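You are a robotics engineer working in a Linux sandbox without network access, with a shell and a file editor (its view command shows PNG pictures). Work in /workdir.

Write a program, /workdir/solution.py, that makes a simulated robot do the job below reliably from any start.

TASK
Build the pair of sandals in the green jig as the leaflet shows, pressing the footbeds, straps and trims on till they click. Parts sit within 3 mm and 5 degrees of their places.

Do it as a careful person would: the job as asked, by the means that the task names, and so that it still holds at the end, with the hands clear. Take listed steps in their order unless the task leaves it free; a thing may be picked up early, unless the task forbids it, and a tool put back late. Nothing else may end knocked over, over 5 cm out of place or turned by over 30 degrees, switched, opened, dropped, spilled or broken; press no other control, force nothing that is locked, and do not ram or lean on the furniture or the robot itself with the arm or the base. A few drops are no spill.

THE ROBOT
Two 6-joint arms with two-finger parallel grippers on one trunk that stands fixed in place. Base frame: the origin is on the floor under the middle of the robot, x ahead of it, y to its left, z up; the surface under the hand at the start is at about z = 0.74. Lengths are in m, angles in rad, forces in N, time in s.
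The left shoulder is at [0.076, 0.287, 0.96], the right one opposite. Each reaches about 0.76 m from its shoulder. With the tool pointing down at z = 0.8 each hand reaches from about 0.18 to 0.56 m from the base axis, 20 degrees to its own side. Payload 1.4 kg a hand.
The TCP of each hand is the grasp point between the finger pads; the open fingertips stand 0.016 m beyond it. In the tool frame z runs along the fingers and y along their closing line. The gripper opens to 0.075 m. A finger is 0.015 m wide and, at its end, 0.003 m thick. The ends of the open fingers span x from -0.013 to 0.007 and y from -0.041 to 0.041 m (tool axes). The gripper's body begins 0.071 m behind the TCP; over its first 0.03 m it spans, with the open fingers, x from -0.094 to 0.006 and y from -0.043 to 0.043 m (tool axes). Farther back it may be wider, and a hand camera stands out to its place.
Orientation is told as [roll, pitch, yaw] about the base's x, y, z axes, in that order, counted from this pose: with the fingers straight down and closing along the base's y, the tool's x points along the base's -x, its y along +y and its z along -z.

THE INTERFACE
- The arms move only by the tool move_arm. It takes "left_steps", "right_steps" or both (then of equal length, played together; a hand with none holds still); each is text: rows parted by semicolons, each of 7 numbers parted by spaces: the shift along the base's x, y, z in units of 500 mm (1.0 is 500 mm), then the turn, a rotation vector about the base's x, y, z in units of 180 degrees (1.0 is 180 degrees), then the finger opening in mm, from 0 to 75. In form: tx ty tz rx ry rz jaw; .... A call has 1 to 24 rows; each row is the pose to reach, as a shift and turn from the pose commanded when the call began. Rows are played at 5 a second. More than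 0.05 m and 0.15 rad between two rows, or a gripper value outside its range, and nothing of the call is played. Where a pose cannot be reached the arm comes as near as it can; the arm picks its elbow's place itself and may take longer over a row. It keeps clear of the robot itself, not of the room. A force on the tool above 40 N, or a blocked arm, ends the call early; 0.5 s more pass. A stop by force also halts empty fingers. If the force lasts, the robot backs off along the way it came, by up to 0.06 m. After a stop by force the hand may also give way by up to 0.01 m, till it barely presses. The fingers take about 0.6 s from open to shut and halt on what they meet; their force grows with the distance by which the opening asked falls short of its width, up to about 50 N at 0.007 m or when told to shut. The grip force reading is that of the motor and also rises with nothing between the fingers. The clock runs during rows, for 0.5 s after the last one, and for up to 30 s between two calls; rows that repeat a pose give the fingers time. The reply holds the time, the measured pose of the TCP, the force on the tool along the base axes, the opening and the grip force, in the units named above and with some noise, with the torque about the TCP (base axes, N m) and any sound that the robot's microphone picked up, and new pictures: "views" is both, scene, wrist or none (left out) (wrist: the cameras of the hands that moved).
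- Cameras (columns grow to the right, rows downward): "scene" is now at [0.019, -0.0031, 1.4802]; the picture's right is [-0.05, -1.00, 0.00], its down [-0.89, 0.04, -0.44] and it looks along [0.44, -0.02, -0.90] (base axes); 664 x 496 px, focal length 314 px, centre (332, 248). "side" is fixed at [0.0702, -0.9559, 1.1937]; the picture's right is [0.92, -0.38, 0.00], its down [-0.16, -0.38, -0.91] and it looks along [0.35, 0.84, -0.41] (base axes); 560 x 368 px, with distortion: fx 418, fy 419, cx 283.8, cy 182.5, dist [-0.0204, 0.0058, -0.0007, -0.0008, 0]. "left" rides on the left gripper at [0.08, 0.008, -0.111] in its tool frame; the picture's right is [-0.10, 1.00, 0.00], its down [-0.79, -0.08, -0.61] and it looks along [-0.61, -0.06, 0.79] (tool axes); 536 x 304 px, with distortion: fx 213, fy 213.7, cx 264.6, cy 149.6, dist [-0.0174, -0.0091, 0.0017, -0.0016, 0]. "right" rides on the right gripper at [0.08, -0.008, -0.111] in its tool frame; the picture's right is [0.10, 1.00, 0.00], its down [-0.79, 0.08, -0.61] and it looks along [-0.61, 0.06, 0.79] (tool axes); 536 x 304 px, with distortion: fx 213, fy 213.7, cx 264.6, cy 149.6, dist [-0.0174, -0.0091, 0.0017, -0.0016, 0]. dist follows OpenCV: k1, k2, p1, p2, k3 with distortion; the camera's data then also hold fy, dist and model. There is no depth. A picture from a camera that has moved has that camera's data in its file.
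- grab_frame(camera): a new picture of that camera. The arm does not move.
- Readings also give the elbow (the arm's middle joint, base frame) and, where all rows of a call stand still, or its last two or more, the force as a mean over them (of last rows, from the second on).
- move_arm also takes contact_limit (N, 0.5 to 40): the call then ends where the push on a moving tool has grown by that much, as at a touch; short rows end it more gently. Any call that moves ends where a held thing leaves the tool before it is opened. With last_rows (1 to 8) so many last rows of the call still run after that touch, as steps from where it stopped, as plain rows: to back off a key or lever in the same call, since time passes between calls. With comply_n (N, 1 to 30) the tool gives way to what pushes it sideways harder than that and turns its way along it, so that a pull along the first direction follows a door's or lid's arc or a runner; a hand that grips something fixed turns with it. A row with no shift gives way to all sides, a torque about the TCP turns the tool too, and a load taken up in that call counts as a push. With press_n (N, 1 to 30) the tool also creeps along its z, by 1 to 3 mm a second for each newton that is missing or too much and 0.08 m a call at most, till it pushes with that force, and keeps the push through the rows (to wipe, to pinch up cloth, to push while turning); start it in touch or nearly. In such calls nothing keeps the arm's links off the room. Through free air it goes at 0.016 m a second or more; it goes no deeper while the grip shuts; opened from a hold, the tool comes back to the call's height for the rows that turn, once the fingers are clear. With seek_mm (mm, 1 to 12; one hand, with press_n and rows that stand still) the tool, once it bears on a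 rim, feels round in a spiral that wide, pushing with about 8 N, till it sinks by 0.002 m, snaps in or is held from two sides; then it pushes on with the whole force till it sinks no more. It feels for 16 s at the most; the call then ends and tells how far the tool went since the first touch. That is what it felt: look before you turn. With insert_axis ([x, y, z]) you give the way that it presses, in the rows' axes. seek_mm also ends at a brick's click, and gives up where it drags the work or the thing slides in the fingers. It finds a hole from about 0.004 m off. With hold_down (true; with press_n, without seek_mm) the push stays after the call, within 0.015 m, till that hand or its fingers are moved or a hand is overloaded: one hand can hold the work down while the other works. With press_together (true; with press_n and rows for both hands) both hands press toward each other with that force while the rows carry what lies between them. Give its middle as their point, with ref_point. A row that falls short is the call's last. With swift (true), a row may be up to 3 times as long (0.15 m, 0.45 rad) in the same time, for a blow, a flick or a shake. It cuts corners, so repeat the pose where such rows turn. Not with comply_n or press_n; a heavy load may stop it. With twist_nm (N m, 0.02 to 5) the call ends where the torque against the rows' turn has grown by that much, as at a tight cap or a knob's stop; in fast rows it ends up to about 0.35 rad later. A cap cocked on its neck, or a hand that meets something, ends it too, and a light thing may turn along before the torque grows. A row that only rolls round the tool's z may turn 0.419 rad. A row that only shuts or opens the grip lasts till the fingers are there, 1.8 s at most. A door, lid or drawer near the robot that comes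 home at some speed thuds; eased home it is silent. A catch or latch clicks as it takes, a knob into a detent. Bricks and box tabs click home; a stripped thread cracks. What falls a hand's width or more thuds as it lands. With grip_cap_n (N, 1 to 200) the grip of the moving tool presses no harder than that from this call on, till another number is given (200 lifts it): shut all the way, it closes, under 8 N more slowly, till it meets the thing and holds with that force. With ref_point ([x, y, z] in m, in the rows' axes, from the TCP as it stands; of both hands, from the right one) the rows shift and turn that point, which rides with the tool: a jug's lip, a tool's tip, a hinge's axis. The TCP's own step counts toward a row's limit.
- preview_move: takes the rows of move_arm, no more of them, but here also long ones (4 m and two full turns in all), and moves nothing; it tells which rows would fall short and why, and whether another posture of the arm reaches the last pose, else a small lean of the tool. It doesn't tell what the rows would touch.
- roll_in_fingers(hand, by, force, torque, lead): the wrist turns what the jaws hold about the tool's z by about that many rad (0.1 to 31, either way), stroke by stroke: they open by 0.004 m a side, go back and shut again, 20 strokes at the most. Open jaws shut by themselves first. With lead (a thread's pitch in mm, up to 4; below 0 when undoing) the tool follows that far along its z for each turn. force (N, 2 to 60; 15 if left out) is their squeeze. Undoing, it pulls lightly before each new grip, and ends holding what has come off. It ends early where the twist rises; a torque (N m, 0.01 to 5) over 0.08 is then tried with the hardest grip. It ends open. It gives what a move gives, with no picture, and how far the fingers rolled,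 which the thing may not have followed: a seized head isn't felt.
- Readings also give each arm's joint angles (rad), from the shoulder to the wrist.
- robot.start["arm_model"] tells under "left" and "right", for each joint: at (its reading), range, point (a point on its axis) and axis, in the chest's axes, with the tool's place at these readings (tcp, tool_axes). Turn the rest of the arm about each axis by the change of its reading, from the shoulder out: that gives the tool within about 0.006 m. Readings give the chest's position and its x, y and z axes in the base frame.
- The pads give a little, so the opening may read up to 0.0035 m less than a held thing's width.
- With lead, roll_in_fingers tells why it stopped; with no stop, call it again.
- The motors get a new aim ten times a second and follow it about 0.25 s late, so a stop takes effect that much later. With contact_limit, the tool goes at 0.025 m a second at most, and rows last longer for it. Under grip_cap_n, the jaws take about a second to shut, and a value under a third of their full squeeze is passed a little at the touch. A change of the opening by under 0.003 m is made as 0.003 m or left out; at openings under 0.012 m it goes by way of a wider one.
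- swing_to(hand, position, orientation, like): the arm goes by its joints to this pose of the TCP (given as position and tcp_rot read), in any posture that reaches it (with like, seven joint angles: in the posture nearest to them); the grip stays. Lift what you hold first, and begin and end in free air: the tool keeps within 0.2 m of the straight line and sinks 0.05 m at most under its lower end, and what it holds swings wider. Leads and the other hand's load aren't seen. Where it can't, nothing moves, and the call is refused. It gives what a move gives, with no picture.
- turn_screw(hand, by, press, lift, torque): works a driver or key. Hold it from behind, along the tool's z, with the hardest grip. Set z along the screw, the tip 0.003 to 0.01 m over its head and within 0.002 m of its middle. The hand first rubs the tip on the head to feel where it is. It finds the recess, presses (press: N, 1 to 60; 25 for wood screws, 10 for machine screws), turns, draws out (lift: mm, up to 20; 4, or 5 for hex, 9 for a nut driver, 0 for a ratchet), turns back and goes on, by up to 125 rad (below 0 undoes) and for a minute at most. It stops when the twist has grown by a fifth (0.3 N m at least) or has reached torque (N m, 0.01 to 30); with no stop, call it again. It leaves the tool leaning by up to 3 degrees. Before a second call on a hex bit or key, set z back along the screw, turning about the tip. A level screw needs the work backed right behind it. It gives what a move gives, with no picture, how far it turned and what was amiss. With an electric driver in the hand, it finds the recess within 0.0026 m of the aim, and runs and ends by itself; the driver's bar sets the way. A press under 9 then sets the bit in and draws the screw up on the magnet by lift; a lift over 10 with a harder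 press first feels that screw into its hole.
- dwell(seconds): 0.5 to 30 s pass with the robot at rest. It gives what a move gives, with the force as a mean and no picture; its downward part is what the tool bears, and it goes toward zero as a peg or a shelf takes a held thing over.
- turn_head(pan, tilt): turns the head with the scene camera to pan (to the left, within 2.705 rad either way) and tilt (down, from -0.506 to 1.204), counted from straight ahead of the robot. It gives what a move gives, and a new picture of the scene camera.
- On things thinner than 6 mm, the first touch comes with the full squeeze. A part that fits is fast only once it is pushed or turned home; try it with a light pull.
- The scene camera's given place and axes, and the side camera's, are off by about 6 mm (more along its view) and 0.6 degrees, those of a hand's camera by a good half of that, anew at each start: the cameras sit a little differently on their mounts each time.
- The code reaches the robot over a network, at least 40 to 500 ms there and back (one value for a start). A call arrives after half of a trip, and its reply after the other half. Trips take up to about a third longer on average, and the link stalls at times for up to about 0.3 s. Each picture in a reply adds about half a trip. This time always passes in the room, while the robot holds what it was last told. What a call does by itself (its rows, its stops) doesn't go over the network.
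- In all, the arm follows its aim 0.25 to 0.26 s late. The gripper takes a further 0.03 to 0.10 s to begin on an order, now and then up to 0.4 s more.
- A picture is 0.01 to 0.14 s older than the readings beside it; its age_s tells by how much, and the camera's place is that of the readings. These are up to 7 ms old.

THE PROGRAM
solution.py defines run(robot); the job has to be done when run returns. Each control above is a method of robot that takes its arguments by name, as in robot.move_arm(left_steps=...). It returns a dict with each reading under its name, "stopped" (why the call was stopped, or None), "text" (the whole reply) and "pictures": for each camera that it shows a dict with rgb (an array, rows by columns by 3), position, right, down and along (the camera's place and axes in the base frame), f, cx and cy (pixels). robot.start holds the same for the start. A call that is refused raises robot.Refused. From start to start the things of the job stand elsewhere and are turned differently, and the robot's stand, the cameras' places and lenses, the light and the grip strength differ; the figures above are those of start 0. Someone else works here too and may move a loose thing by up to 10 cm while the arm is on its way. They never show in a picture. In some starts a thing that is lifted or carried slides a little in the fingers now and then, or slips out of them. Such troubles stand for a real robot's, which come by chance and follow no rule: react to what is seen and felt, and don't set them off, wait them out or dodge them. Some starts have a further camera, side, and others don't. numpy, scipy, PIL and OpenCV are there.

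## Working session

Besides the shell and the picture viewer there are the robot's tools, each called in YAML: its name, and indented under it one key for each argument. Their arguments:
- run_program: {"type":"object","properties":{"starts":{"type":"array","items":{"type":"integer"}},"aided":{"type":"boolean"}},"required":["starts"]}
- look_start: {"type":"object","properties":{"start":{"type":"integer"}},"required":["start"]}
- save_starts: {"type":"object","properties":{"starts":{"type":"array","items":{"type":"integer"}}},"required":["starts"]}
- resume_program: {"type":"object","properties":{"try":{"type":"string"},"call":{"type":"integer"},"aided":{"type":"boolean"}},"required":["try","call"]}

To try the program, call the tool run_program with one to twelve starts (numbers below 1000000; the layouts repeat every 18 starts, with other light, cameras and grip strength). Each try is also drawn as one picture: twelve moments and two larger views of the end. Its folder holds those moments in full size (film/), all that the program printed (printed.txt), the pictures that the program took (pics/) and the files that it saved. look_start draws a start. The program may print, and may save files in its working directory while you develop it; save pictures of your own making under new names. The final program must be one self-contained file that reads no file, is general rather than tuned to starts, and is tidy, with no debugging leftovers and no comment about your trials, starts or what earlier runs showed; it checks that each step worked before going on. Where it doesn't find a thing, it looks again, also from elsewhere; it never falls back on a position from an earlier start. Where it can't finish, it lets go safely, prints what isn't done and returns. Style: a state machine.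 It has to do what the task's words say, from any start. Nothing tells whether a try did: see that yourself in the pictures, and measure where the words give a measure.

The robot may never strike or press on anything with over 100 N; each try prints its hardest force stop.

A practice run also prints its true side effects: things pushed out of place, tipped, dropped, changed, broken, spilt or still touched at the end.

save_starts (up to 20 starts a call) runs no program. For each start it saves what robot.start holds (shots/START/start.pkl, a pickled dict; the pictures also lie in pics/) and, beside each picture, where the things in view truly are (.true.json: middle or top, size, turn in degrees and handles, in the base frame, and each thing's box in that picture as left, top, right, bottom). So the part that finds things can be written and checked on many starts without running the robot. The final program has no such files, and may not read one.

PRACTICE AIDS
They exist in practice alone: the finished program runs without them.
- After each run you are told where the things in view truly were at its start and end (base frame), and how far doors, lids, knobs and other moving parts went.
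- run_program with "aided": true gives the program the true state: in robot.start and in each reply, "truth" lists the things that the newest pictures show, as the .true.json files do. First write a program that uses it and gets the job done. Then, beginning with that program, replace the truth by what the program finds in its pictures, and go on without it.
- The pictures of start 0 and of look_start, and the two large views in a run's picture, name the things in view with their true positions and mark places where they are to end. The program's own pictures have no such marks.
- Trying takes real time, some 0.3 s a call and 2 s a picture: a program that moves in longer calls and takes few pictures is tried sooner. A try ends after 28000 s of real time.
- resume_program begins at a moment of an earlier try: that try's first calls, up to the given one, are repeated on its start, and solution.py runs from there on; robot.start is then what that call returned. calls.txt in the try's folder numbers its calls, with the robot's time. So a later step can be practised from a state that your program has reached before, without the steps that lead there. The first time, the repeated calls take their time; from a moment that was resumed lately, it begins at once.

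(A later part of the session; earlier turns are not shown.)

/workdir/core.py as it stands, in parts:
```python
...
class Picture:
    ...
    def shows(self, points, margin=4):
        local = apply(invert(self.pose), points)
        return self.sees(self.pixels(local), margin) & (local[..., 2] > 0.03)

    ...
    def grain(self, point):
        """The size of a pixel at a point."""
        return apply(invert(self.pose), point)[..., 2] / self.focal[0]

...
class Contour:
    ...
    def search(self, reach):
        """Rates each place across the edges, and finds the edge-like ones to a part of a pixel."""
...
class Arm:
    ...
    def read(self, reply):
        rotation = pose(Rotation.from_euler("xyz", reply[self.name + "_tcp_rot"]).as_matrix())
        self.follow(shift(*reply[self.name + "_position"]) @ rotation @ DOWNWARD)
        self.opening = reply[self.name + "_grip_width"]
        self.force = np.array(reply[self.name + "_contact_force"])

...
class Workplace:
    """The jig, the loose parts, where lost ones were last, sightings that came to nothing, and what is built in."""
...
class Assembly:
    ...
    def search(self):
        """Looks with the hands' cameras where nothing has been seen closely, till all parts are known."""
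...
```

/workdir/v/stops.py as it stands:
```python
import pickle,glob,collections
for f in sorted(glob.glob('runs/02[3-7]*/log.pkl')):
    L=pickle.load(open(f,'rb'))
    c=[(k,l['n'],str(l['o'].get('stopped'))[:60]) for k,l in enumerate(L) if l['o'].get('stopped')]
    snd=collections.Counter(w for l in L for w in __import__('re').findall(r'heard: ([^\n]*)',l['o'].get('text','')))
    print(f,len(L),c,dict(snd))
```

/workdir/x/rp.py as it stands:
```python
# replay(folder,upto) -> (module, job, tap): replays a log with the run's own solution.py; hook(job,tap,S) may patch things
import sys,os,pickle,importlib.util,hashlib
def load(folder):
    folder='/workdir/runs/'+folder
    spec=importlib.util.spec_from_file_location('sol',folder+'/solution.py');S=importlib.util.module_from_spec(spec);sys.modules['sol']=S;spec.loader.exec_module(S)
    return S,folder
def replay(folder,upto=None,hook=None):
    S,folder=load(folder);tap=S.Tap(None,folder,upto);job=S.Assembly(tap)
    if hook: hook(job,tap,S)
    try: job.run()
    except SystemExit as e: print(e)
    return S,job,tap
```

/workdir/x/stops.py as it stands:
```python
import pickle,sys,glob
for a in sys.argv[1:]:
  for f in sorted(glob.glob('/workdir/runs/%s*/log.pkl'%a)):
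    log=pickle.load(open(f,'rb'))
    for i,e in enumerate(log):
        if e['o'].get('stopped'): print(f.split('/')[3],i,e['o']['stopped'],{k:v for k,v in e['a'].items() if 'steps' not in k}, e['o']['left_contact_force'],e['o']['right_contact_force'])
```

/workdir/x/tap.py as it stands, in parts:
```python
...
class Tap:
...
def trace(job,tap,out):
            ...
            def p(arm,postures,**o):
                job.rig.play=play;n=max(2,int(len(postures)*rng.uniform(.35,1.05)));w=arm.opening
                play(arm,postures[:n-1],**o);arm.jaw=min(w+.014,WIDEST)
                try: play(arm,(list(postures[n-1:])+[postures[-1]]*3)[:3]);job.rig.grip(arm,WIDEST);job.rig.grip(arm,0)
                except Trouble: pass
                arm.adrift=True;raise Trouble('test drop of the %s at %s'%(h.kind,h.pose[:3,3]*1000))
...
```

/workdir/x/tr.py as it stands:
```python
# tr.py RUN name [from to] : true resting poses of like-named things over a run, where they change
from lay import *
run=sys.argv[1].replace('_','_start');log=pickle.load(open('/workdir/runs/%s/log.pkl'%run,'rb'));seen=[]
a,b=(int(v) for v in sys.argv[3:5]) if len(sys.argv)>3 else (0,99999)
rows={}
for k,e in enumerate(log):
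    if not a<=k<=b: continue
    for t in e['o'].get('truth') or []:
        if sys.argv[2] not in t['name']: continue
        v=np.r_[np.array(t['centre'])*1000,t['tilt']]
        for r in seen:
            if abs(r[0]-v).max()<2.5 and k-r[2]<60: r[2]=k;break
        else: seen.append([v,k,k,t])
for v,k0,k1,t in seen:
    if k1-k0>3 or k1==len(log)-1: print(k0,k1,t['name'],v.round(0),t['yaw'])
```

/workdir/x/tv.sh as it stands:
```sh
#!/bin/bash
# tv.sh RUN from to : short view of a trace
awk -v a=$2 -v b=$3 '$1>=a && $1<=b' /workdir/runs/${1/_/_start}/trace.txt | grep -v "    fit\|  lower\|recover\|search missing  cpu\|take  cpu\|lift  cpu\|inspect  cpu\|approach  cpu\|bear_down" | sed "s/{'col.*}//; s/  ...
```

run_program:
  starts: [162,163,164,165,166,167,168,169,170,171,172,173]
  aided: true

```text
start 162: the program ran to its end; ended at 1426 s after 754 calls; force stops 0; side effects: none; picture: runs/039_start162/film.png
truly, at the start (base frame, m): left outsole middle [0.492, 0.138, 0.757], turned -82.0 degrees; left cork platform middle [0.464, -0.336, 0.75], turned -108.0 degrees; right outsole middle [0.415, -0.197, 0.757], turned -93.0 degrees; right cork platform middle [0.471, 0.29, 0.75], turned -82.0 degrees; left footbed middle [0.499, 0.523, 0.745], turned -177.0 degrees; toe strap middle [0.292, 0.423, 0.752], turned 61.0 degrees; leather flower middle [0.288, 0.079, 0.745], turned 137.0 degrees; instep strap middle [0.309, 0.164, 0.753], turned -52.0 degrees; dress buckle middle [0.236, -0.057, 0.744], turned -48.0 degrees; ankle strap middle [0.227, 0.324, 0.751], turned -97.0 degrees; dome stud middle [0.23, -0.117, 0.746], turned 153.0 degrees; right footbed middle [0.639, -0.48, 0.745], turned -88.0 degrees; toe strap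 middle [0.279, 0.019, 0.752], turned 174.0 degrees; leather flower middle [0.25, -0.193, 0.745], turned -96.0 degrees; instep strap middle [0.269, -0.342, 0.753], turned 71.0 degrees; dress buckle middle [0.293, -0.115, 0.744], turned 89.0 degrees
truly, at the end (base frame, m): left outsole middle [0.45, 0.027, 0.765], turned -90.0 degrees; left cork platform middle [0.45, 0.027, 0.767], turned -90.0 degrees; right outsole middle [0.449, -0.089, 0.765], turned -90.0 degrees; right cork platform middle [0.448, -0.089, 0.767], turned -91.0 degrees; left footbed middle [0.45, 0.027, 0.783], turned -90.0 degrees; toe strap middle [0.522, 0.027, 0.801], turned -90.0 degrees; leather flower middle [0.522, 0.027, 0.823], turned -149.0 degrees; instep strap middle [0.476, 0.028, 0.809], turned 90.0 degrees; dress buckle middle [0.476, 0.027, 0.838], turned -90.0 degrees; ankle strap middle [0.399, 0.027, 0.818], turned 90.0 degrees; dome stud middle [0.397, -0.087, 0.858], turned -13.0 degrees; right footbed middle [0.449, -0.089, 0.783], turned -91.0 degrees; toe strap middle [0.52, -0.089, 0.801], turned 90.0 degrees; leather flower middle [0.52, -0.089, 0.823], turned -151.0 degrees; instep strap middle [0.475, -0.089, 0.809], turned -91.0 degrees; dress buckle middle [0.475, -0.089, 0.838], turned 89.0 degrees
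Setback: the right arm was stopped: stopped in row 10 (right hand): the held thing left the tool; the commanded pose is now the measured one
Setback: the instep is not held as it should be
Both sandals are built.

start 163: the program ran to its end; ended at 1085 s after 692 calls; force stops 0; side effects: none; picture: runs/039_start163/film.png
truly, at the start (base frame, m): left outsole middle [0.497, 0.187, 0.757], turned -85.0 degrees; left cork platform middle [0.518, -0.3, 0.75], turned -90.0 degrees; right outsole middle [0.526, -0.197, 0.757], turned -89.0 degrees; right cork platform middle [0.523, 0.336, 0.75], turned -91.0 degrees; left footbed middle [0.698, 0.496, 0.745], turned -86.0 degrees; toe strap middle [0.341, 0.326, 0.752], turned 31.0 degrees; leather flower middle [0.299, 0.124, 0.745], turned -70.0 degrees; instep strap middle [0.345, 0.244, 0.769], turned -90.0 degrees; dress buckle middle [0.282, 0.189, 0.744], turned 52.0 degrees; ankle strap middle [0.341, 0.516, 0.751], turned -71.0 degrees; dome stud middle [0.392, -0.119, 0.746], turned 112.0 degrees; right footbed middle [0.518, -0.415, 0.745], turned -90.0 degrees; toe strap middle [0.353, -0.255, 0.752], turned -90.0 degrees; leather flower middle [0.325, -0.055, 0.745], turned -169.0 degrees; instep strap middle [0.388, -0.533, 0.753], turned 25.0 degrees; dress buckle middle [0.333, 0.013, 0.744], turned -118.0 degrees
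truly, at the end (base frame, m): left outsole middle [0.499, 0.079, 0.765], turned -90.0 degrees; left cork platform middle [0.499, 0.078, 0.767], turned -90.0 degrees; right outsole middle [0.499, -0.038, 0.765], turned -90.0 degrees; right cork platform middle [0.499, -0.038, 0.767], turned -90.0 degrees; left footbed middle [0.499, 0.079, 0.783], turned -90.0 degrees; toe strap middle [0.571, 0.078, 0.801], turned 90.0 degrees; leather flower middle [0.571, 0.078, 0.823], turned 30.0 degrees; instep strap middle [0.525, 0.078, 0.809], turned -90.0 degrees; dress buckle middle [0.525, 0.078, 0.838], turned 90.0 degrees; ankle strap middle [0.448, 0.079, 0.818], turned 90.0 degrees; dome stud middle [0.448, 0.078, 0.858], turned 127.0 degrees; right footbed middle [0.499, -0.038, 0.783], turned -90.0 degrees; toe strap middle [0.57, -0.037, 0.801], turned -90.0 degrees; leather flower middle [0.57, -0.037, 0.823], turned 150.0 degrees; instep strap middle [0.525, -0.038, 0.809], turned -90.0 degrees; dress buckle middle [0.525, -0.037, 0.838], turned -89.0 degrees
Both sandals are built.

start 164: the program ran to its end; ended at 1363 s after 765 calls; force stops 0; side effects: none; picture: runs/039_start164/film.png
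truly, at the start (base frame, m): left outsole middle [0.509, 0.184, 0.757], turned 85.0 degrees; left cork platform middle [0.467, -0.288, 0.75], turned -88.0 degrees; right outsole middle [0.449, -0.164, 0.757], turned -98.0 degrees; right cork platform middle [0.609, 0.328, 0.75], turned -86.0 degrees; left footbed middle [0.529, 0.529, 0.745], turned 25.0 degrees; toe strap middle [0.37, 0.467, 0.752], turned 107.0 degrees; leather flower middle [0.423, 0.293, 0.745], turned -33.0 degrees; instep strap middle [0.311, 0.307, 0.753], turned 160.0 degrees; dress buckle middle [0.301, 0.181, 0.744], turned -95.0 degrees; ankle strap middle [0.277, 0.525, 0.751], turned 107.0 degrees; dome stud middle [0.381, 0.384, 0.746], turned -15.0 degrees; right footbed middle [0.531, -0.45, 0.745], turned -88.0 degrees; toe strap middle [0.264, -0.24, 0.761], turned -63.0 degrees; leather flower middle [0.284, -0.124, 0.745], turned 108.0 degrees; instep strap middle [0.363, -0.488, 0.753], turned -177.0 degrees; dress buckle middle [0.266, -0.025, 0.744], turned 119.0 degrees
truly, at the end (base frame, m): left outsole middle [0.449, 0.079, 0.765], turned -90.0 degrees; left cork platform middle [0.45, 0.079, 0.767], turned -90.0 degrees; right outsole middle [0.45, -0.037, 0.765], turned -90.0 degrees; right cork platform middle [0.45, -0.038, 0.767], turned -90.0 degrees; left footbed middle [0.449, 0.079, 0.783], turned -90.0 degrees; toe strap middle [0.521, 0.079, 0.801], turned -90.0 degrees; leather flower middle [0.521, 0.079, 0.823], turned 31.0 degrees; instep strap middle [0.475, 0.078, 0.809], turned -90.0 degrees; dress buckle middle [0.475, 0.079, 0.838], turned -90.0 degrees; ankle strap middle [0.398, 0.078, 0.818], turned -91.0 degrees; dome stud middle [0.398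, 0.079, 0.858], turned -150.0 degrees; right footbed middle [0.45, -0.037, 0.783], turned -90.0 degrees; toe strap middle [0.522, -0.037, 0.801], turned -90.0 degrees; leather flower middle [0.522, -0.037, 0.823], turned 30.0 degrees; instep strap middle [0.476, -0.036, 0.809], turned 90.0 degrees; dress buckle middle [0.476, -0.037, 0.838], turned -91.0 degrees
Setback: the left arm was stopped: stopped in row 6 (left hand): the held thing left the tool; the commanded pose is now the measured one
Setback: the cork is not held as it should be
Setback: the right arm was stopped: stopped in row 6 (right hand): the held thing left the tool; the commanded pose is now the measured one
Setback: the cork is not held as it should be
Both sandals are built.

start 165: the program ran to its end; ended at 1107 s after 763 calls; force stops 0; side effects: none; picture: runs/039_start165/film.png
truly, at the start (base frame, m): left outsole middle [0.447, 0.193, 0.757], turned -79.0 degrees; left cork platform middle [0.468, -0.3, 0.75], turned -90.0 degrees; right outsole middle [0.457, -0.181, 0.757], turned -88.0 degrees; right cork platform middle [0.52, 0.337, 0.75], turned -86.0 degrees; left footbed middle [0.567, 0.485, 0.745], turned -76.0 degrees; toe strap middle [0.269, 0.359, 0.752], turned -57.0 degrees; leather flower middle [0.353, 0.355, 0.745], turned 125.0 degrees; instep strap middle [0.295, 0.244, 0.769], turned -90.0 degrees; dress buckle middle [0.251, 0.257, 0.744], turned 88.0 degrees; ankle strap middle [0.262, 0.515, 0.751], turned -52.0 degrees; dome stud middle [0.278, 0.043, 0.746], turned -61.0 degrees; right footbed middle [0.567, -0.418, 0.745], turned -97.0 degrees; toe strap middle [0.269, -0.173, 0.752], turned -64.0 degrees; leather flower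 middle [0.313, -0.363, 0.745], turned 131.0 degrees; instep strap middle [0.375, -0.522, 0.753], turned 178.0 degrees; dress buckle middle [0.267, 0.148, 0.744], turned -23.0 degrees
truly, at the end (base frame, m): left outsole middle [0.449, 0.078, 0.765], turned -90.0 degrees; left cork platform middle [0.449, 0.078, 0.767], turned -90.0 degrees; right outsole middle [0.449, -0.037, 0.765], turned -90.0 degrees; right cork platform middle [0.449, -0.037, 0.767], turned -90.0 degrees; left footbed middle [0.449, 0.078, 0.783], turned -90.0 degrees; toe strap middle [0.52, 0.078, 0.801], turned -89.0 degrees; leather flower middle [0.52, 0.078, 0.823], turned 149.0 degrees; instep strap middle [0.475, 0.077, 0.809], turned -90.0 degrees; dress buckle middle [0.475, 0.078, 0.838], turned -90.0 degrees; ankle strap middle [0.397, 0.077, 0.818], turned -91.0 degrees; dome stud middle [0.397, 0.077, 0.858], turned 30.0 degrees; right footbed middle [0.449, -0.037, 0.783], turned -90.0 degrees; toe strap middle [0.52, -0.037, 0.801], turned -89.0 degrees; leather flower middle [0.52, -0.037, 0.823], turned -88.0 degrees; instep strap middle [0.475, -0.037, 0.809], turned -89.0 degrees; dress buckle middle [0.475, -0.037, 0.838], turned -90.0 degrees
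Both sandals are built.

start 166: the program ran to its end; ended at 1564 s after 827 calls; force stops 0; side effects: none; picture: runs/039_start166/film.png
truly, at the start (base frame, m): left outsole middle [0.6, 0.278, 0.757], turned 82.0 degrees; left cork platform middle [0.571, -0.251, 0.75], turned -91.0 degrees; right outsole middle [0.576, -0.116, 0.757], turned 92.0 degrees; right cork platform middle [0.657, 0.4, 0.75], turned 91.0 degrees; left footbed middle [0.558, 0.505, 0.745], turned -90.0 degrees; toe strap middle [0.399, 0.225, 0.752], turned -112.0 degrees; leather flower middle [0.392, 0.456, 0.745], turned -68.0 degrees; instep strap middle [0.373, 0.327, 0.753], turned -107.0 degrees; dress buckle middle [0.457, 0.389, 0.744], turned 59.0 degrees; ankle strap middle [0.602, 0.633, 0.751], turned -136.0 degrees; dome stud middle [0.382, 0.049, 0.746], turned -11.0 degrees; right footbed middle [0.568, -0.365, 0.745], turned -90.0 degrees; toe strap middle [0.377, -0.204, 0.752], turned -59.0 degrees; leather flower middle [0.407, -0.113, 0.745], turned -147.0 degrees; instep strap middle [0.451, -0.457, 0.753], turned 123.0 degrees; dress buckle middle [0.334, 0.047, 0.744], turned 179.0 degrees
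truly, at the end (base frame, m): left outsole middle [0.549, 0.129, 0.765], turned -90.0 degrees; left cork platform middle [0.549, 0.129, 0.767], turned -90.0 degrees; right outsole middle [0.549, 0.012, 0.765], turned -90.0 degrees; right cork platform middle [0.549, 0.012, 0.767], turned -90.0 degrees; left footbed middle [0.549, 0.129, 0.783], turned -90.0 degrees; toe strap middle [0.62, 0.128, 0.801], turned -90.0 degrees; leather flower middle [0.62, 0.128, 0.823], turned 150.0 degrees; instep strap middle [0.575, 0.129, 0.809], turned 90.0 degrees; dress buckle middle [0.575, 0.128, 0.838], turned 90.0 degrees; ankle strap middle [0.497, 0.128, 0.818], turned -90.0 degrees; dome stud middle [0.497, 0.128, 0.858], turned 33.0 degrees; right footbed middle [0.549, 0.012, 0.783], turned -90.0 degrees; toe strap middle [0.62, 0.012, 0.801], turned -90.0 degrees; leather flower middle [0.62, 0.012, 0.823], turned -85.0 degrees; instep strap middle [0.575, 0.012, 0.809], turned -90.0 degrees; dress buckle middle [0.575, 0.013, 0.838], turned -91.0 degrees
Setback: the left arm was stopped: stopped in row 15 (left hand): the held thing left the tool; the commanded pose is now the measured one
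Setback: the cork is not held as it should be
Setback: the left hand has missed the flower
Setback: the right arm was stopped: stopped in row 4 (right hand): the held thing left the tool; the commanded pose is now the measured one
Setback: the flower is not held as it should be
Both sandals are built.

start 167: the program ran to its end; ended at 1193 s after 787 calls; force stops 1, the hardest at 40 N; side effects: none; picture: runs/039_start167/film.png
truly, at the start (base frame, m): left outsole middle [0.53, 0.258, 0.757], turned 106.0 degrees; left cork platform middle [0.482, -0.223, 0.75], turned -97.0 degrees; right outsole middle [0.476, -0.107, 0.757], turned -90.0 degrees; right cork platform middle [0.605, 0.427, 0.75], turned 92.0 degrees; left footbed middle [0.525, 0.575, 0.745], turned 86.0 degrees; toe strap middle [0.356, 0.361, 0.752], turned -101.0 degrees; leather flower middle [0.283, 0.179, 0.745], turned -111.0 degrees; instep strap middle [0.259, 0.325, 0.753], turned -58.0 degrees; dress buckle middle [0.271, 0.097, 0.744], turned -45.0 degrees; ankle strap middle [0.386, 0.445, 0.751], turned 20.0 degrees; dome stud middle [0.278, 0.4, 0.746], turned -61.0 degrees; right footbed middle [0.447, -0.353, 0.745], turned -91.0 degrees; toe strap middle [0.305, -0.185, 0.752], turned 91.0 degrees; leather flower middle [0.366, 0.286, 0.745], turned 131.0 degrees; instep strap middle [0.28, -0.266, 0.753], turned -177.0 degrees; dress buckle middle [0.246, 0.009, 0.744], turned -77.0 degrees
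truly, at the end (base frame, m): left outsole middle [0.449, 0.127, 0.765], turned -90.0 degrees; left cork platform middle [0.449, 0.127, 0.767], turned -90.0 degrees; right outsole middle [0.449, 0.012, 0.765], turned -89.0 degrees; right cork platform middle [0.45, 0.012, 0.767], turned -89.0 degrees; left footbed middle [0.449, 0.127, 0.783], turned -90.0 degrees; toe strap middle [0.52, 0.127, 0.801], turned 90.0 degrees; leather flower middle [0.521, 0.013, 0.823], turned -149.0 degrees; instep strap middle [0.475, 0.126, 0.809], turned -90.0 degrees; dress buckle middle [0.475, 0.127, 0.838], turned -90.0 degrees; ankle strap middle [0.397, 0.127, 0.818], turned 90.0 degrees; dome stud middle [0.397, 0.127, 0.858], turned 0.0 degrees; right footbed middle [0.449, 0.012, 0.783], turned -89.0 degrees; toe strap middle [0.521, 0.013, 0.801], turned -89.0 degrees; leather flower middle [0.52, 0.127, 0.823], turned 90.0 degrees; instep strap middle [0.475, 0.012, 0.809], turned -89.0 degrees; dress buckle middle [0.475, 0.012, 0.838], turned -89.0 degrees
Setback: the right hand has missed the toe
Both sandals are built.

start 168: the program ran to its end; ended at 1106 s after 712 calls; force stops 1, the hardest at 40 N; side effects: none; picture: runs/039_start168/film.png
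truly, at the start (base frame, m): left outsole middle [0.475, 0.157, 0.757], turned -106.0 degrees; left cork platform middle [0.468, -0.35, 0.75], turned -90.0 degrees; right outsole middle [0.485, -0.244, 0.757], turned -92.0 degrees; right cork platform middle [0.48, 0.292, 0.75], turned -91.0 degrees; left footbed middle [0.441, 0.403, 0.745], turned -93.0 degrees; toe strap middle [0.565, 0.523, 0.752], turned -92.0 degrees; leather flower middle [0.306, 0.164, 0.745], turned 78.0 degrees; instep strap middle [0.254, 0.422, 0.753], turned -73.0 degrees; dress buckle middle [0.253, 0.078, 0.744], turned -61.0 degrees; ankle strap middle [0.292, 0.289, 0.751], turned 69.0 degrees; dome stud middle [0.251, 0.15, 0.746], turned 52.0 degrees; right footbed middle [0.496, -0.466, 0.745], turned -98.0 degrees; toe strap middle [0.31, -0.257, 0.752], turned -177.0 degrees; leather flower middle [0.283, 0.026, 0.745], turned -88.0 degrees; instep strap middle [0.286, -0.396, 0.753], turned -122.0 degrees; dress buckle middle [0.277, -0.169, 0.744], turned 128.0 degrees
truly, at the end (base frame, m): left outsole middle [0.451, 0.028, 0.765], turned -90.0 degrees; left cork platform middle [0.451, 0.028, 0.767], turned -90.0 degrees; right outsole middle [0.449, -0.088, 0.765], turned -90.0 degrees; right cork platform middle [0.449, -0.088, 0.767], turned -90.0 degrees; left footbed middle [0.451, 0.028, 0.783], turned -89.0 degrees; toe strap middle [0.523, 0.029, 0.801], turned -89.0 degrees; leather flower middle [0.523, 0.029, 0.823], turned 92.0 degrees; instep strap middle [0.477, 0.029, 0.809], turned 91.0 degrees; dress buckle middle [0.477, 0.028, 0.838], turned 91.0 degrees; ankle strap middle [0.399, 0.028, 0.818], turned 91.0 degrees; dome stud middle [0.399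, 0.027, 0.858], turned -99.0 degrees; right footbed middle [0.449, -0.088, 0.783], turned -90.0 degrees; toe strap middle [0.521, -0.087, 0.801], turned -90.0 degrees; leather flower middle [0.521, -0.087, 0.823], turned 150.0 degrees; instep strap middle [0.475, -0.088, 0.809], turned -90.0 degrees; dress buckle middle [0.475, -0.087, 0.838], turned 90.0 degrees
Setback: the buckle is not where it was seen
Setback: the buckle is not where it was seen
Both sandals are built.

start 169: the program ran to its end; ended at 1216 s after 786 calls; force stops 0; side effects: none; picture: runs/039_start169/film.png
truly, at the start (base frame, m): left outsole middle [0.565, 0.1, 0.757], turned -95.0 degrees; left cork platform middle [0.526, -0.41, 0.75], turned -88.0 degrees; right outsole middle [0.584, -0.279, 0.757], turned -96.0 degrees; right cork platform middle [0.545, 0.216, 0.75], turned -91.0 degrees; left footbed middle [0.598, 0.367, 0.745], turned -88.0 degrees; toe strap middle [0.43, 0.421, 0.752], turned 94.0 degrees; leather flower middle [0.386, 0.065, 0.745], turned 106.0 degrees; instep strap middle [0.292, 0.25, 0.753], turned 100.0 degrees; dress buckle middle [0.312, 0.026, 0.744], turned -58.0 degrees; ankle strap middle [0.39, 0.334, 0.751], turned 78.0 degrees; dome stud middle [0.353, 0.21, 0.746], turned 8.0 degrees; right footbed middle [0.518, -0.515, 0.745], turned -90.0 degrees; toe strap middle [0.348, -0.537, 0.752], turned -15.0 degrees; leather flower middle [0.386, -0.328, 0.745], turned -154.0 degrees; instep strap middle [0.343, -0.626, 0.753], turned 166.0 degrees; dress buckle middle [0.318, -0.166, 0.744], turned 176.0 degrees
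truly, at the end (base frame, m): left outsole middle [0.499, -0.022, 0.765], turned -90.0 degrees; left cork platform middle [0.499, -0.022, 0.767], turned -90.0 degrees; right outsole middle [0.5, -0.139, 0.765], turned -90.0 degrees; right cork platform middle [0.5, -0.139, 0.767], turned -90.0 degrees; left footbed middle [0.499, -0.022, 0.783], turned -90.0 degrees; toe strap middle [0.57, -0.023, 0.801], turned -90.0 degrees; leather flower middle [0.57, -0.023, 0.823], turned 150.0 degrees; instep strap middle [0.525, -0.024, 0.809], turned -90.0 degrees; dress buckle middle [0.525, -0.023, 0.838], turned 90.0 degrees; ankle strap middle [0.447, -0.023, 0.818], turned 89.0 degrees; dome stud middle [0.447, -0.023, 0.858], turned -97.0 degrees; right footbed middle [0.5, -0.139, 0.783], turned -90.0 degrees; toe strap middle [0.572, -0.138, 0.801], turned -90.0 degrees; leather flower middle [0.572, -0.138, 0.823], turned -151.0 degrees; instep strap middle [0.526, -0.137, 0.809], turned 90.0 degrees; dress buckle middle [0.526, -0.138, 0.838], turned 90.0 degrees
Setback: the left arm was stopped: stopped in row 6 (left hand): the held thing left the tool; the commanded pose is now the measured one
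Setback: the ankle is not held as it should be
Both sandals are built.

start 170: the program ran to its end; ended at 1256 s after 745 calls; force stops 0; side effects: none; picture: runs/039_start170/film.png
truly, at the start (base frame, m): left outsole middle [0.462, 0.218, 0.757], turned -86.0 degrees; left cork platform middle [0.487, -0.336, 0.75], turned -109.0 degrees; right outsole middle [0.468, -0.185, 0.757], turned -90.0 degrees; right cork platform middle [0.468, 0.342, 0.75], turned -96.0 degrees; left footbed middle [0.549, 0.525, 0.745], turned -112.0 degrees; toe strap middle [0.288, 0.362, 0.752], turned -76.0 degrees; leather flower middle [0.279, 0.457, 0.745], turned 106.0 degrees; instep strap middle [0.302, 0.196, 0.769], turned -88.0 degrees; dress buckle middle [0.236, 0.276, 0.744], turned -55.0 degrees; ankle strap middle [0.35, 0.546, 0.751], turned -132.0 degrees; dome stud middle [0.28, 0.14, 0.746], turned 86.0 degrees; right footbed middle [0.446, -0.501, 0.745], turned -89.0 degrees; toe strap middle [0.296, -0.258, 0.752], turned -103.0 degrees; leather flower middle [0.317, -0.339, 0.745], turned 47.0 degrees; instep strap middle [0.276, -0.479, 0.753], turned 2.0 degrees; dress buckle middle [0.26, 0.069, 0.744], turned 165.0 degrees
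truly, at the end (base frame, m): left outsole middle [0.449, 0.078, 0.765], turned -90.0 degrees; left cork platform middle [0.449, 0.079, 0.767], turned -90.0 degrees; right outsole middle [0.449, -0.038, 0.765], turned -90.0 degrees; right cork platform middle [0.449, -0.038, 0.767], turned -90.0 degrees; left footbed middle [0.449, 0.078, 0.783], turned -90.0 degrees; toe strap middle [0.521, 0.078, 0.801], turned -90.0 degrees; leather flower middle [0.521, 0.078, 0.823], turned 89.0 degrees; instep strap middle [0.475, 0.077, 0.809], turned -90.0 degrees; dress buckle middle [0.475, 0.078, 0.838], turned 90.0 degrees; ankle strap middle [0.397, 0.078, 0.818], turned -90.0 degrees; dome stud middle [0.397, 0.078, 0.858], turned -19.0 degrees; right footbed middle [0.449, -0.038, 0.783], turned -90.0 degrees; toe strap middle [0.521, -0.038, 0.801], turned -89.0 degrees; leather flower middle [0.521, -0.038, 0.823], turned 30.0 degrees; instep strap middle [0.475, -0.038, 0.809], turned -90.0 degrees; dress buckle middle [0.475, -0.038, 0.838], turned 90.0 degrees
Setback: the right arm was stopped: stopped in row 6 (right hand): the held thing left the tool; the commanded pose is now the measured one
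Setback: the ankle is not held as it should be
Both sandals are built.

start 171: the program ran to its end; ended at 1279 s after 833 calls; force stops 0; side effects: none; picture: runs/039_start171/film.png
truly, at the start (base frame, m): left outsole middle [0.4, 0.106, 0.757], turned -81.0 degrees; left cork platform middle [0.418, -0.4, 0.75], turned -90.0 degrees; right outsole middle [0.426, -0.261, 0.757], turned -83.0 degrees; right cork platform middle [0.495, 0.241, 0.75], turned -89.0 degrees; left footbed middle [0.453, 0.375, 0.745], turned -100.0 degrees; toe strap middle [0.246, 0.401, 0.752], turned 106.0 degrees; leather flower middle [0.331, 0.246, 0.745], turned 142.0 degrees; instep strap middle [0.229, 0.154, 0.753], turned -83.0 degrees; dress buckle middle [0.223, -0.119, 0.744], turned -66.0 degrees; ankle strap middle [0.195, 0.251, 0.751], turned -82.0 degrees; dome stud middle [0.203, -0.191, 0.746], turned -89.0 degrees; right footbed middle [0.461, -0.516, 0.745], turned -91.0 degrees; toe strap middle [0.259, -0.346, 0.752], turned 89.0 degrees; leather flower middle [0.195, -0.267, 0.745], turned 147.0 degrees; instep strap middle [0.216, -0.439, 0.753], turned 177.0 degrees; dress buckle middle [0.265, -0.269, 0.744], turned 28.0 degrees
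truly, at the end (base frame, m): left outsole middle [0.4, -0.021, 0.765], turned -90.0 degrees; left cork platform middle [0.4, -0.02, 0.767], turned -90.0 degrees; right outsole middle [0.399, -0.137, 0.765], turned -90.0 degrees; right cork platform middle [0.399, -0.138, 0.767], turned -90.0 degrees; left footbed middle [0.4, -0.021, 0.783], turned -90.0 degrees; toe strap middle [0.472, -0.021, 0.801], turned 90.0 degrees; leather flower middle [0.472, -0.021, 0.823], turned -150.0 degrees; instep strap middle [0.426, -0.021, 0.809], turned 90.0 degrees; dress buckle middle [0.426, -0.021, 0.838], turned -90.0 degrees; ankle strap middle [0.348, -0.021, 0.818], turned 89.0 degrees; dome stud middle [0.348, -0.021, 0.858], turned 76.0 degrees; right footbed middle [0.399, -0.137, 0.783], turned -90.0 degrees; toe strap middle [0.47, -0.137, 0.801], turned -90.0 degrees; leather flower middle [0.47, -0.137, 0.823], turned 29.0 degrees; instep strap middle [0.425, -0.137, 0.809], turned -90.0 degrees; dress buckle middle [0.425, -0.137, 0.838], turned 90.0 degrees
Both sandals are built.

start 172: the program ran to its end; ended at 1214 s after 772 calls; force stops 0; side effects: none; picture: runs/039_start172/film.png
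truly, at the start (base frame, m): left outsole middle [0.424, 0.28, 0.757], turned -86.0 degrees; left cork platform middle [0.418, -0.25, 0.75], turned -90.0 degrees; right outsole middle [0.408, -0.095, 0.757], turned -95.0 degrees; right cork platform middle [0.418, 0.39, 0.75], turned -90.0 degrees; left footbed middle [0.448, 0.624, 0.745], turned -12.0 degrees; toe strap middle [0.246, 0.401, 0.752], turned -13.0 degrees; leather flower middle [0.245, -0.005, 0.745], turned -147.0 degrees; instep strap middle [0.199, 0.297, 0.753], turned 92.0 degrees; dress buckle middle [0.251, 0.21, 0.744], turned 159.0 degrees; ankle strap middle [0.243, 0.54, 0.751], turned 92.0 degrees; dome stud middle [0.196, 0.144, 0.746], turned -44.0 degrees; right footbed middle [0.478, -0.364, 0.745], turned -92.0 degrees; toe strap middle [0.252, -0.231, 0.752], turned -113.0 degrees; leather flower middle [0.275, -0.331, 0.745], turned 117.0 degrees; instep strap middle [0.285, -0.434, 0.753], turned 141.0 degrees; dress buckle middle [0.183, -0.249, 0.744], turned -138.0 degrees
truly, at the end (base frame, m): left outsole middle [0.399, 0.128, 0.765], turned -90.0 degrees; left cork platform middle [0.399, 0.128, 0.767], turned -90.0 degrees; right outsole middle [0.399, 0.011, 0.765], turned -90.0 degrees; right cork platform middle [0.399, 0.01, 0.767], turned -90.0 degrees; left footbed middle [0.399, 0.128, 0.783], turned -90.0 degrees; toe strap middle [0.47, 0.127, 0.801], turned -91.0 degrees; leather flower middle [0.47, 0.127, 0.823], turned -31.0 degrees; instep strap middle [0.425, 0.128, 0.809], turned 90.0 degrees; dress buckle middle [0.425, 0.127, 0.838], turned -91.0 degrees; ankle strap middle [0.347, 0.127, 0.818], turned -91.0 degrees; dome stud middle [0.347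, 0.127, 0.858], turned 30.0 degrees; right footbed middle [0.399, 0.011, 0.783], turned -90.0 degrees; toe strap middle [0.471, 0.011, 0.801], turned 89.0 degrees; leather flower middle [0.471, 0.011, 0.823], turned -151.0 degrees; instep strap middle [0.425, 0.012, 0.809], turned 90.0 degrees; dress buckle middle [0.425, 0.011, 0.838], turned -91.0 degrees
Both sandals are built.

start 173: the program ran to its end; ended at 1584 s after 871 calls; force stops 0; side effects: none; picture: runs/039_start173/film.png
truly, at the start (base frame, m): left outsole middle [0.568, 0.175, 0.757], turned -90.0 degrees; left cork platform middle [0.55, -0.335, 0.75], turned -93.0 degrees; right outsole middle [0.551, -0.216, 0.757], turned -89.0 degrees; right cork platform middle [0.607, 0.286, 0.75], turned 93.0 degrees; left footbed middle [0.627, 0.485, 0.745], turned -155.0 degrees; toe strap middle [0.36, 0.439, 0.752], turned 168.0 degrees; leather flower middle [0.401, 0.08, 0.745], turned -70.0 degrees; instep strap middle [0.347, 0.219, 0.753], turned -87.0 degrees; dress buckle middle [0.41, 0.184, 0.744], turned -143.0 degrees; ankle strap middle [0.461, 0.419, 0.751], turned -57.0 degrees; dome stud middle [0.341, -0.144, 0.746], turned 134.0 degrees; right footbed middle [0.614, -0.498, 0.745], turned -94.0 degrees; toe strap middle [0.393, -0.24, 0.752], turned -87.0 degrees; leather flower middle [0.35, -0.046, 0.745], turned 105.0 degrees; instep strap middle [0.371, -0.365, 0.753], turned 18.0 degrees; dress buckle middle [0.343, 0.007, 0.744], turned 8.0 degrees
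truly, at the end (base frame, m): left outsole middle [0.549, 0.03, 0.765], turned -90.0 degrees; left cork platform middle [0.548, 0.029, 0.767], turned -90.0 degrees; right outsole middle [0.549, -0.09, 0.765], turned -90.0 degrees; right cork platform middle [0.548, -0.09, 0.767], turned -90.0 degrees; left footbed middle [0.549, 0.03, 0.783], turned -90.0 degrees; toe strap middle [0.62, 0.029, 0.801], turned 90.0 degrees; leather flower middle [0.62, 0.029, 0.823], turned -90.0 degrees; instep strap middle [0.575, 0.029, 0.809], turned -90.0 degrees; dress buckle middle [0.575, 0.029, 0.838], turned -90.0 degrees; ankle strap middle [0.497, 0.029, 0.818], turned 90.0 degrees; dome stud middle [0.497, 0.029, 0.858], turned 132.0 degrees; right footbed middle [0.549, -0.09, 0.783], turned -90.0 degrees; toe strap middle [0.62, -0.089, 0.801], turned -90.0 degrees; leather flower middle [0.62, -0.089, 0.823], turned 30.0 degrees; instep strap middle [0.575, -0.088, 0.809], turned 90.0 degrees; dress buckle middle [0.575, -0.089, 0.838], turned -90.0 degrees
Setback: something is in the way of the left hand
Setback: something is in the way of the left hand
Setback: something is in the way of the left hand
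Setback: something is in the way of the left hand
Setback: something is in the way of the left hand
Setback: something is in the way of the left hand
Setback: something is in the way of the left hand
Setback: something is in the way of the left hand
Setback: something is in the way of the left hand
Setback: something is in the way of the left hand
Setback: something is in the way of the left hand
Setback: something is in the way of the left hand
Setback: the cork is not where it was seen
Setback: the right arm was stopped: stopped in row 6 (right hand): the held thing left the tool; the commanded pose is now the measured one
Setback: the footbed is not held as it should be
Both sandals are built.
```

```bash
cd /workdir; python3 x/stops.py 039 | grep -v "held thing" | cut -c1-260; n=$(grep -m1 "in the way" runs/039_start173/trace.txt | awk '{print $1}'); awk -v a=$((n-8)) -v b=$((n+150)) '$1>=a && $1<=b' runs/039_start173/trace.txt | grep "choose\|!!\|lower\|find_lying" | sed 's/ cpu [0-9]*//; s/ rss [0-9]*//; s/  */ /g' | cut -c1-140 | head -50
```

```text
039_start164 317 stopped in row 13 (right hand): the arm was blocked (hand on something outside); the commanded pose is now the measured one {} [-1.0, 0.2, 1.1] [1.5, 2.0, 0.3]
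039_start167 382 stopped in row 2 (right hand): the force on the tool passed its limit at 40 N (the readings are from after the stop); the commanded pose is now the measured one {'grip_cap_n': 10} [-0.8, -0.5, -0.2] [-0.1, -0.7, -0.5]
039_start168 289 stopped in row 1 (right hand): the force on the tool passed its limit at 40 N (the readings are from after the stop); the commanded pose is now the measured one {'grip_cap_n': 10} [-0.6, 0.0, -0.2] [-0.2, -0.4, -0.2]
039_start173 684 stopped in row 13 (left hand): the arm was blocked; the commanded pose is now the measured one {} [-1.8, 1.2, 2.9] [0.5, 0.2, -0.1]
 142 343s choose w 56 cork side -1 arm 1 at [617.9 305.5 749.9] tilt 29
 146 349s fit find_lying 0.18 526 [ -1.4 1.1 0.3 -1.2 -5.1 -11.1]
 148 353s !! take something is in the way of the left hand
 148 353s choose w 56 cork side -1 arm 1 at [617.9 305.5 749.9] tilt 37
 152 359s fit find_lying 0.15 473 [ 0.3 1.3 -0.1 -0.2 -0.5 7. ]
 154 363s !! take something is in the way of the left hand
 154 363s choose w 56 cork side -1 arm 1 at [617.9 305.5 749.9] tilt 37
 159 370s fit find_lying 0.18 558 [ 0.5 1.8 0.9 3.1 -0.6 5. ]
 161 374s !! take something is in the way of the left hand
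 161 374s choose w 56 cork side -1 arm 1 at [617.9 305.5 749.9] tilt 29
 165 380s fit find_lying 0.18 535 [-0.1 4.1 -0.2 0.2 5.2 28.8]
 167 384s !! take something is in the way of the left hand
 167 384s choose w 56 cork side -1 arm 1 at [617.9 305.5 749.9] tilt 44
 171 390s fit find_lying 0.19 506 [ 0.5 0.2 -0.3 -0.3 3.5 -27.7]
 173 394s !! take something is in the way of the left hand
 173 394s choose w 56 cork side -1 arm 1 at [617.9 305.5 749.9] tilt 44
 177 401s fit find_lying 0.20 605 [ 0.8 4.2 -0.1 0.2 -2.4 44.8]
 179 405s !! take something is in the way of the left hand
 179 405s choose w 56 cork side -1 arm 1 at [617.9 305.5 749.9] tilt 37
 183 410s fit find_lying 0.19 465 [ -1. -1.4 1.3 -0.5 0.1 -35.2]
 185 414s !! take something is in the way of the left hand
 185 414s choose w 56 cork side -1 arm 1 at [617.9 305.5 749.9] tilt 29
 189 420s fit find_lying 0.19 528 [ -0.4 0. -0.6 0.2 -5.7 -10.7]
 191 424s !! take something is in the way of the left hand
 191 424s choose w 56 cork side -1 arm 1 at [617.9 305.5 749.9] tilt 44
 196 431s fit find_lying 0.19 594 [ 2.4 3.3 0.4 3.7 -0.1 58.7]
 198 435s !! take something is in the way of the left hand
 198 435s choose w 56 cork side -1 arm 1 at [617.9 305.5 749.9] tilt 44
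 202 441s fit find_lying 0.20 493 [-0.6 1.2 0.9 -0.2 2.7 -3. ]
 204 445s !! take something is in the way of the left hand
 204 445s choose w 56 cork side -1 arm 1 at [617.9 305.5 749.9] tilt 29
 208 452s fit find_lying 0.17 527 [-0.1 0.1 -0.5 -1. 1. 4. ]
 210 456s !! take something is in the way of the left hand
 210 456s choose w 56 cork side -1 arm 1 at [617.9 305.5 749.9] tilt 37
 214 462s fit find_lying 0.19 465 [ 0.6 3.7 -0.3 -0.4 -3.2 29.1]
 216 466s !! take something is in the way of the left hand
 216 466s choose w 56 cork side -1 arm 1 at [617.9 305.5 749.9] tilt 44
 218 469s !! approach the cork is not where it was seen
 218 469s choose w 56 cork side -1 arm 1 at [694. 276.5 750. ] tilt 44
 222 477s fit find_lying 0.95 566 [-2.8 0.4 -0.5 3.1 0.1 -1.4]
 223 479s lower [-0.5 0. -0.3 8.9 1.8 2.9]
 234 500s choose w 56 cork side -1 arm 1 at [507.1 245.7 750. ] tilt 37
 241 512s fit find_lying 0.88 532 [ 0.3 -0.2 -0.3 0.3 -0.8 1. ]
 243 515s lower [-1.7 0.1 -1. -2.7 5.6 0.7]
 264 544s choose w 56 footbed side -1 arm -1 at [ 598.6 -517.9 745.4] tilt 29
 270 561s fit find_lying 0.67 719 [-0.5 0.5 -0.3 -1.5 3.7 0.8]
 271 562s lower [-1. -0.5 -0.4 3.5 2.5 -1.5]
 275 569s !! lift the right arm was stopped: stopped in row 6 (right hand): the held thing left the tool; the commanded pose is now the meas
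 279 576s !! inspect the footbed is not held as it should be
 281 578s choose w 56 footbed side -1 arm -1 at [ 593.9 -514. 745.4] tilt 20
```

```bash
cd /workdir; cat x/lay.py | head -50; x/tv.sh 039_173 120 148; cd x; python3 tr.py 039_173 "right cork" 100 230
```

```text
import sys;sys.path.insert(0,'/workdir')
from core import *
import core,json,glob,pickle,time
exec(open('/workdir/x/dev.py').read())
def layout(s):
    seen=[]
    for f in sorted(glob.glob(f'/workdir/shots/{s}/pics/*.true.json')):
        for t in json.load(open(f))['things']:
            if not any(t['centre']==u['centre'] for u in seen): seen.append(t)
    out=[]
    for t in seen:
        try: k,sd,T=true_part(t)
        except Exception: continue
        if k in KINDS: out.append(Part(k,sd if k in SOLE_HEIGHTS else 1,T))
    return out
def start(s): return pickle.load(open(f'/workdir/shots/{s}/start.pkl','rb'))
WANT=[(k,sd) for k in KINDS for sd in (SIDES if k in SOLE_HEIGHTS else (1,))]
def obs(folder):
    out=[]
    for d in pickle.load(open('/workdir/runs/%s/obs.pkl'%folder,'rb')):
        P=Picture.__new__(Picture);P.rgb=d['rgb'].astype(np.float32);P.size=np.array(P.rgb.shape[1::-1])
        for k in('pose','focal','centre','lens','blocked','call','centres','jig','truth'): setattr(P,k,d[k])
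        out.append(P)
    return out
def sheet(ims,cols,dst='/workdir/v/a.png'):
    h=max(i.shape[0] for i in ims);w=max(i.shape[1] for i in ims)
    W=np.zeros((h*((len(ims)+cols-1)//cols),w*min(cols,len(ims)),3),np.uint8)
    for k,i in enumerate(ims): W[k//cols*h:k//cols*h+i.shape[0],k%cols*w:k%cols*w+i.shape[1]]=i
    cv2.imwrite(dst,W[...,::-1])
def label(im,t):
    im=np.ascontiguousarray(im);cv2.putText(im,t,(3,13),0,.42,(0,0,0),3);cv2.putText(im,t,(3,13),0,.42,(255,255,0),1);return im
def fits(run):
    log=pickle.load(open('/workdir/runs/%s/log.pkl'%run,'rb'));out=pickle.load(open('/workdir/runs/%s/fits.pkl'%run,'rb'))
    sh=lambda n:JIG if n=='jig' else FINGERS[n[1]] if n[0]=='finger' else shape_of(n[0],n[1] if n[0] in SOLE_HEIGHTS else 1)
    class D(dict):
        __getattr__=dict.__getitem__
        @property
        def picture(d):
            P=Picture.__new__(Picture);P.__dict__.update(d['P']);P.rgb=cv2.imdecode(list(log[d.call]['o']['pictures'].values())[0]['rgb'],1).astype(np.float32)
            P.blocked=np.unpackbits(P.blocked)[:P.size.prod()].reshape(P.size[::-1]);return P
        @property
        def placed(d): return [(s,d.pose@T) for s,T in d.bodies]
        def true(d,kind,near):
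            c=[true_part(t)[2] for t in d.truth or [] if true_part(t)[0]==kind];return min(c,key=lambda T:norm(T[:3,3]-near[:3,3])) if c else None
    out=[D(d) for d in out]
    for d in out:
        for k in('bodies','others'): d[k]=[(sh(n),T) for n,T in d[k]]
    return out
def apprs(run,f='appr'):
    log=pickle.load(open('/workdir/runs/%s/log.pkl'%run,'rb'));out=pickle.load(open('/workdir/runs/%s/%s.pkl'%(run,f),'rb'))
 121 align 
 124 measure [ 1. -0.3 25. 4.6 -1.4 0.1] aim [0. 0.]
 124 insert snaps 0
 125 withdraw 
 127 measure [-1. 0.5 31.5 -1.1 -3.7 0.7] aim [-0.8 0. ]
 128 align 
 130 measure [-1. 0.9 17.8 2. -6.1 3.3] aim [-0.8 0. ]
 131 insert snaps 0
 133 release 
 134 verify [-0.6 0.5 -0.1 -1.6 -2.1 -2.8]
 134 choose DRAG w 0 cork side -1 arm 1 at [707.3 269.8 750. ] tilt 44
 142 drag 
 142 choose w 56 cork side -1 arm 1 at [617.9 305.5 749.9] tilt 29
 148 !! take something is in the way of the left hand
 148 choose w 56 cork side -1 arm 1 at [617.9 305.5 749.9] tilt 37
100 140 right cork platform [706. 288. 750.   0.] 93.0
141 165 right cork platform [682. 297. 750.   0.] 94.0
166 177 right cork platform [686. 297. 750.   0.] 94.0
178 214 right cork platform [689. 296. 750.   0.] 94.0
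209 226 right cork platform [692. 296. 750.   0.] 94.0
```

```bash
cd /workdir; cat > x/u1.py <<'EOF'
import re,glob,collections,numpy as np
D=collections.defaultdict(list)
for f in sorted(glob.glob('/workdir/runs/03[2-9]*/trace.txt')):
    kind=None;L=open(f).read().split('\n');pend=[]
    for l in L:
        m=re.search(r'choose (EARLY )?(STRAY )?(DRAG )?w \d+ (\w+)',l)
        if m: kind=m[4]+('*' if m[2] else '');pend=[]
        m=re.search(r'fit find_lying ([\d.]+)',l)
        if m: pend.append((float(m[1]),f.split('/')[3],l.split()[0]))
        if pend and re.search(r's inspect (fit|rest|pass)',l): D[kind,'ok'].append(pend[0]);pend=[]
        if pend and '!!' in l: D[kind,'bad'].append(pend[0]);pend=[]
for k in sorted(D):
    v=sorted(D[k]);print(k,len(v),' '.join('%.2f'%x[0] for x in v[:9]))
EOF
python3 x/u1.py
cat > x/u2.py <<'EOF'
from rp import *
def hook(job,tap,S):
    ex=S.examine;rv=S.Workplace.review
    def review(w,P,part):
        if len(tap.log)>=143 and part.kind=='cork':
            a=ex(P,part,5);r=rv(w,P,part);print(len(tap.log)-1,'review',part.centre*1000,'grain',part.grain*1000,P.grain(part.centre)*1000,'shown',P.shows(part.points).mean(),'again',round(a.score,2),round(a.support,2),r is part,r is None,flush=True);return r
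        return rv(w,P,part)
    S.Workplace.review=review;fp=S.find_parts
    def f(*a):
        r=fp(*a)
        if len(tap.log)>=143: print('  found',[(p.kind,(p.centre*1000).round(),round(p.score,2),round(p.grain*1000,2)) for p in r])
        return r
    S.find_parts=f
replay('039_start173',152,hook)
EOF
cd x; OMP_NUM_THREADS=1 timeout 550 python3 u2.py 2>&1 | tail
```

```text
144 review [617.9 305.5 749.9] grain 0.7433529752994356 0.7040573046354741 shown 0.5588235294117647 again -0.53 0.12 True False
  found []
Setback: something is in the way of the left hand
150 review [617.9 305.5 749.9] grain 0.7433529752994356 0.485033155195985 shown 0.4852941176470588 again -0.5 0.11 True False
  found []
log endsTraceback (most recent call last):
  File "/workdir/x/u1.py", line 12, in <module>
    for k in sorted(D):
             ~~~~~~^^^
TypeError: '<' not supported between instances of 'str' and 'NoneType'
```

```bash
cd /workdir; sed -i 's/kind=None;L/kind="";L/' x/u1.py; python3 x/u1.py; x/tv.sh 039_167 370 395; grep -A12 "^ 37[0-9].*choose" runs/039_start167/trace.txt | grep "lower\|lying" | cut -c1-120; x/tv.sh 039_168 280 295;  awk '$1>=282 && $1<=295' runs/039_start168/trace.txt | grep "lower\|lying" | cut -c1-120; grep -B8 "!!" runs/039_start168/trace.txt | grep -v "recover\|search\|approach  " | cut -c1-130 | tail -12
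```

```text
('', 'bad') 21 0.16 0.25 0.33 0.40 0.49 0.52 0.53 0.56 0.61
('', 'ok') 407 0.01 0.07 0.07 0.11 0.12 0.25 0.28 0.31 0.41
('ankle', 'bad') 2 0.81 0.87
('ankle', 'ok') 62 0.70 0.71 0.71 0.72 0.72 0.73 0.73 0.74 0.74
('ankle*', 'ok') 3 0.56 0.81 0.91
('buckle', 'bad') 4 0.54 0.56 0.57 0.59
('buckle', 'ok') 72 0.02 0.05 0.11 0.52 0.57 0.57 0.58 0.60 0.60
('buckle*', 'bad') 10 0.30 0.32 0.32 0.53 0.61 0.64 0.64 0.69 0.70
('buckle*', 'ok') 17 0.55 0.57 0.61 0.62 0.63 0.64 0.68 0.68 0.70
('cork', 'bad') 15 0.15 0.17 0.18 0.18 0.18 0.19 0.19 0.19 0.19
('cork', 'ok') 56 0.78 0.80 0.81 0.81 0.81 0.81 0.81 0.82 0.82
('cork*', 'ok') 2 0.89 0.90
('dome', 'bad') 3 0.00 0.54 0.60
('dome', 'ok') 51 0.00 0.28 0.30 0.49 0.71 0.73 0.75 0.76 0.77
('dome*', 'bad') 27 0.39 0.42 0.46 0.50 0.53 0.53 0.54 0.56 0.60
('dome*', 'ok') 23 0.45 0.49 0.52 0.53 0.53 0.55 0.60 0.60 0.62
('flower', 'bad') 3 0.00 0.40 0.67
('flower', 'ok') 58 0.26 0.52 0.56 0.57 0.59 0.62 0.62 0.63 0.63
('flower*', 'bad') 23 0.10 0.11 0.38 0.45 0.49 0.52 0.56 0.56 0.62
('flower*', 'ok') 20 0.56 0.58 0.66 0.68 0.72 0.73 0.73 0.74 0.74
('footbed', 'bad') 1 0.67
('footbed', 'ok') 54 0.60 0.63 0.63 0.64 0.64 0.64 0.66 0.66 0.66
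('footbed*', 'ok') 1 0.91
('instep', 'ok') 50 0.44 0.67 0.69 0.71 0.73 0.73 0.74 0.74 0.76
('instep*', 'ok') 2 0.63 0.86
('outsole', 'ok') 50 0.80 0.86 0.87 0.87 0.88 0.88 0.89 0.89 0.89
('outsole*', 'ok') 1 0.94
('toe', 'bad') 1 0.88
('toe', 'ok') 63 0.55 0.65 0.70 0.72 0.72 0.73 0.75 0.76 0.76
('toe*', 'bad') 2 0.38 0.46
('toe*', 'ok') 10 0.45 0.46 0.72 0.76 0.82 0.83 0.84 0.87 0.88
 371 press snaps 1
 373 release 
 374 verify [-0.4 -0.1 0. -1.1 -2.5 4.9]
 374 choose w 3 toe side 1 arm -1 at [268.7 -88.6 752.1] tilt 0
 387 inspect pass w=2.4
 380  634s     fit find_lying 0.89 438 [ 0.8  0.2  0.4 -0.3 -1.2 -1.1]
 381  636s     lower [ 0.7 -0.1 -1.4 -4.9  1.1 -2. ]
 280 press snaps 1
 282 release 
 283 verify [ 0. -0.2 -0.1 -0.7 -3.7 -0.2]
 283 choose w 3 toe side -1 arm -1 at [ 303.4 -254.3 752. ] tilt 0
 294 inspect pass w=2.3
 287  499s     fit find_lying 0.89 449 [-0.6  0.6  0.   1.1 -0.8 -1.6]
 288  501s     lower [-0.6 -0.2 -1.   0.5  7.6 -2.3]
 581  929s press snaps 1 cpu 0
 583  932s release  cpu 0
 584  932s     fit locate 0.70 438 [-0.2  0.2  0.4  1.1  1.2 -1.4]
 584  932s     fit find_in_place 0.72 431 [-0.1 -0.   0.1 -2.3  6.6 -0. ]
 584  932s verify [ 0.  -0.1  0.3 -7.8 21.4  5.6] cpu 0
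 584  932s choose w 29 buckle side -1 arm -1 at [ 269.5 -167.2  744.2] tilt 10 rss 293 cpu 0
 588  944s     fit review 0.18 456 [-4.8 -6.5  0.   0.   0.  25.1]
 588  944s !! approach the buckle is not where it was seen
 588  944s choose w 33 buckle side -1 arm -1 at [ 248.7 -208.3  744.2] tilt 10 rss 293 cpu 0
 590  947s     fit review 0.35 489 [ 1.3  5.8  0.   0.   0.1 18.4]
 590  947s     rummage buckle [ 241.9 -232.6  744.6] tilt 2 sc 0.65 sup 0.63 {'col': 25.05, 'nov': 0.89, 'vis': 0.99, 'pen': -4.36
 590  947s !! approach the buckle is not where it was seen
```

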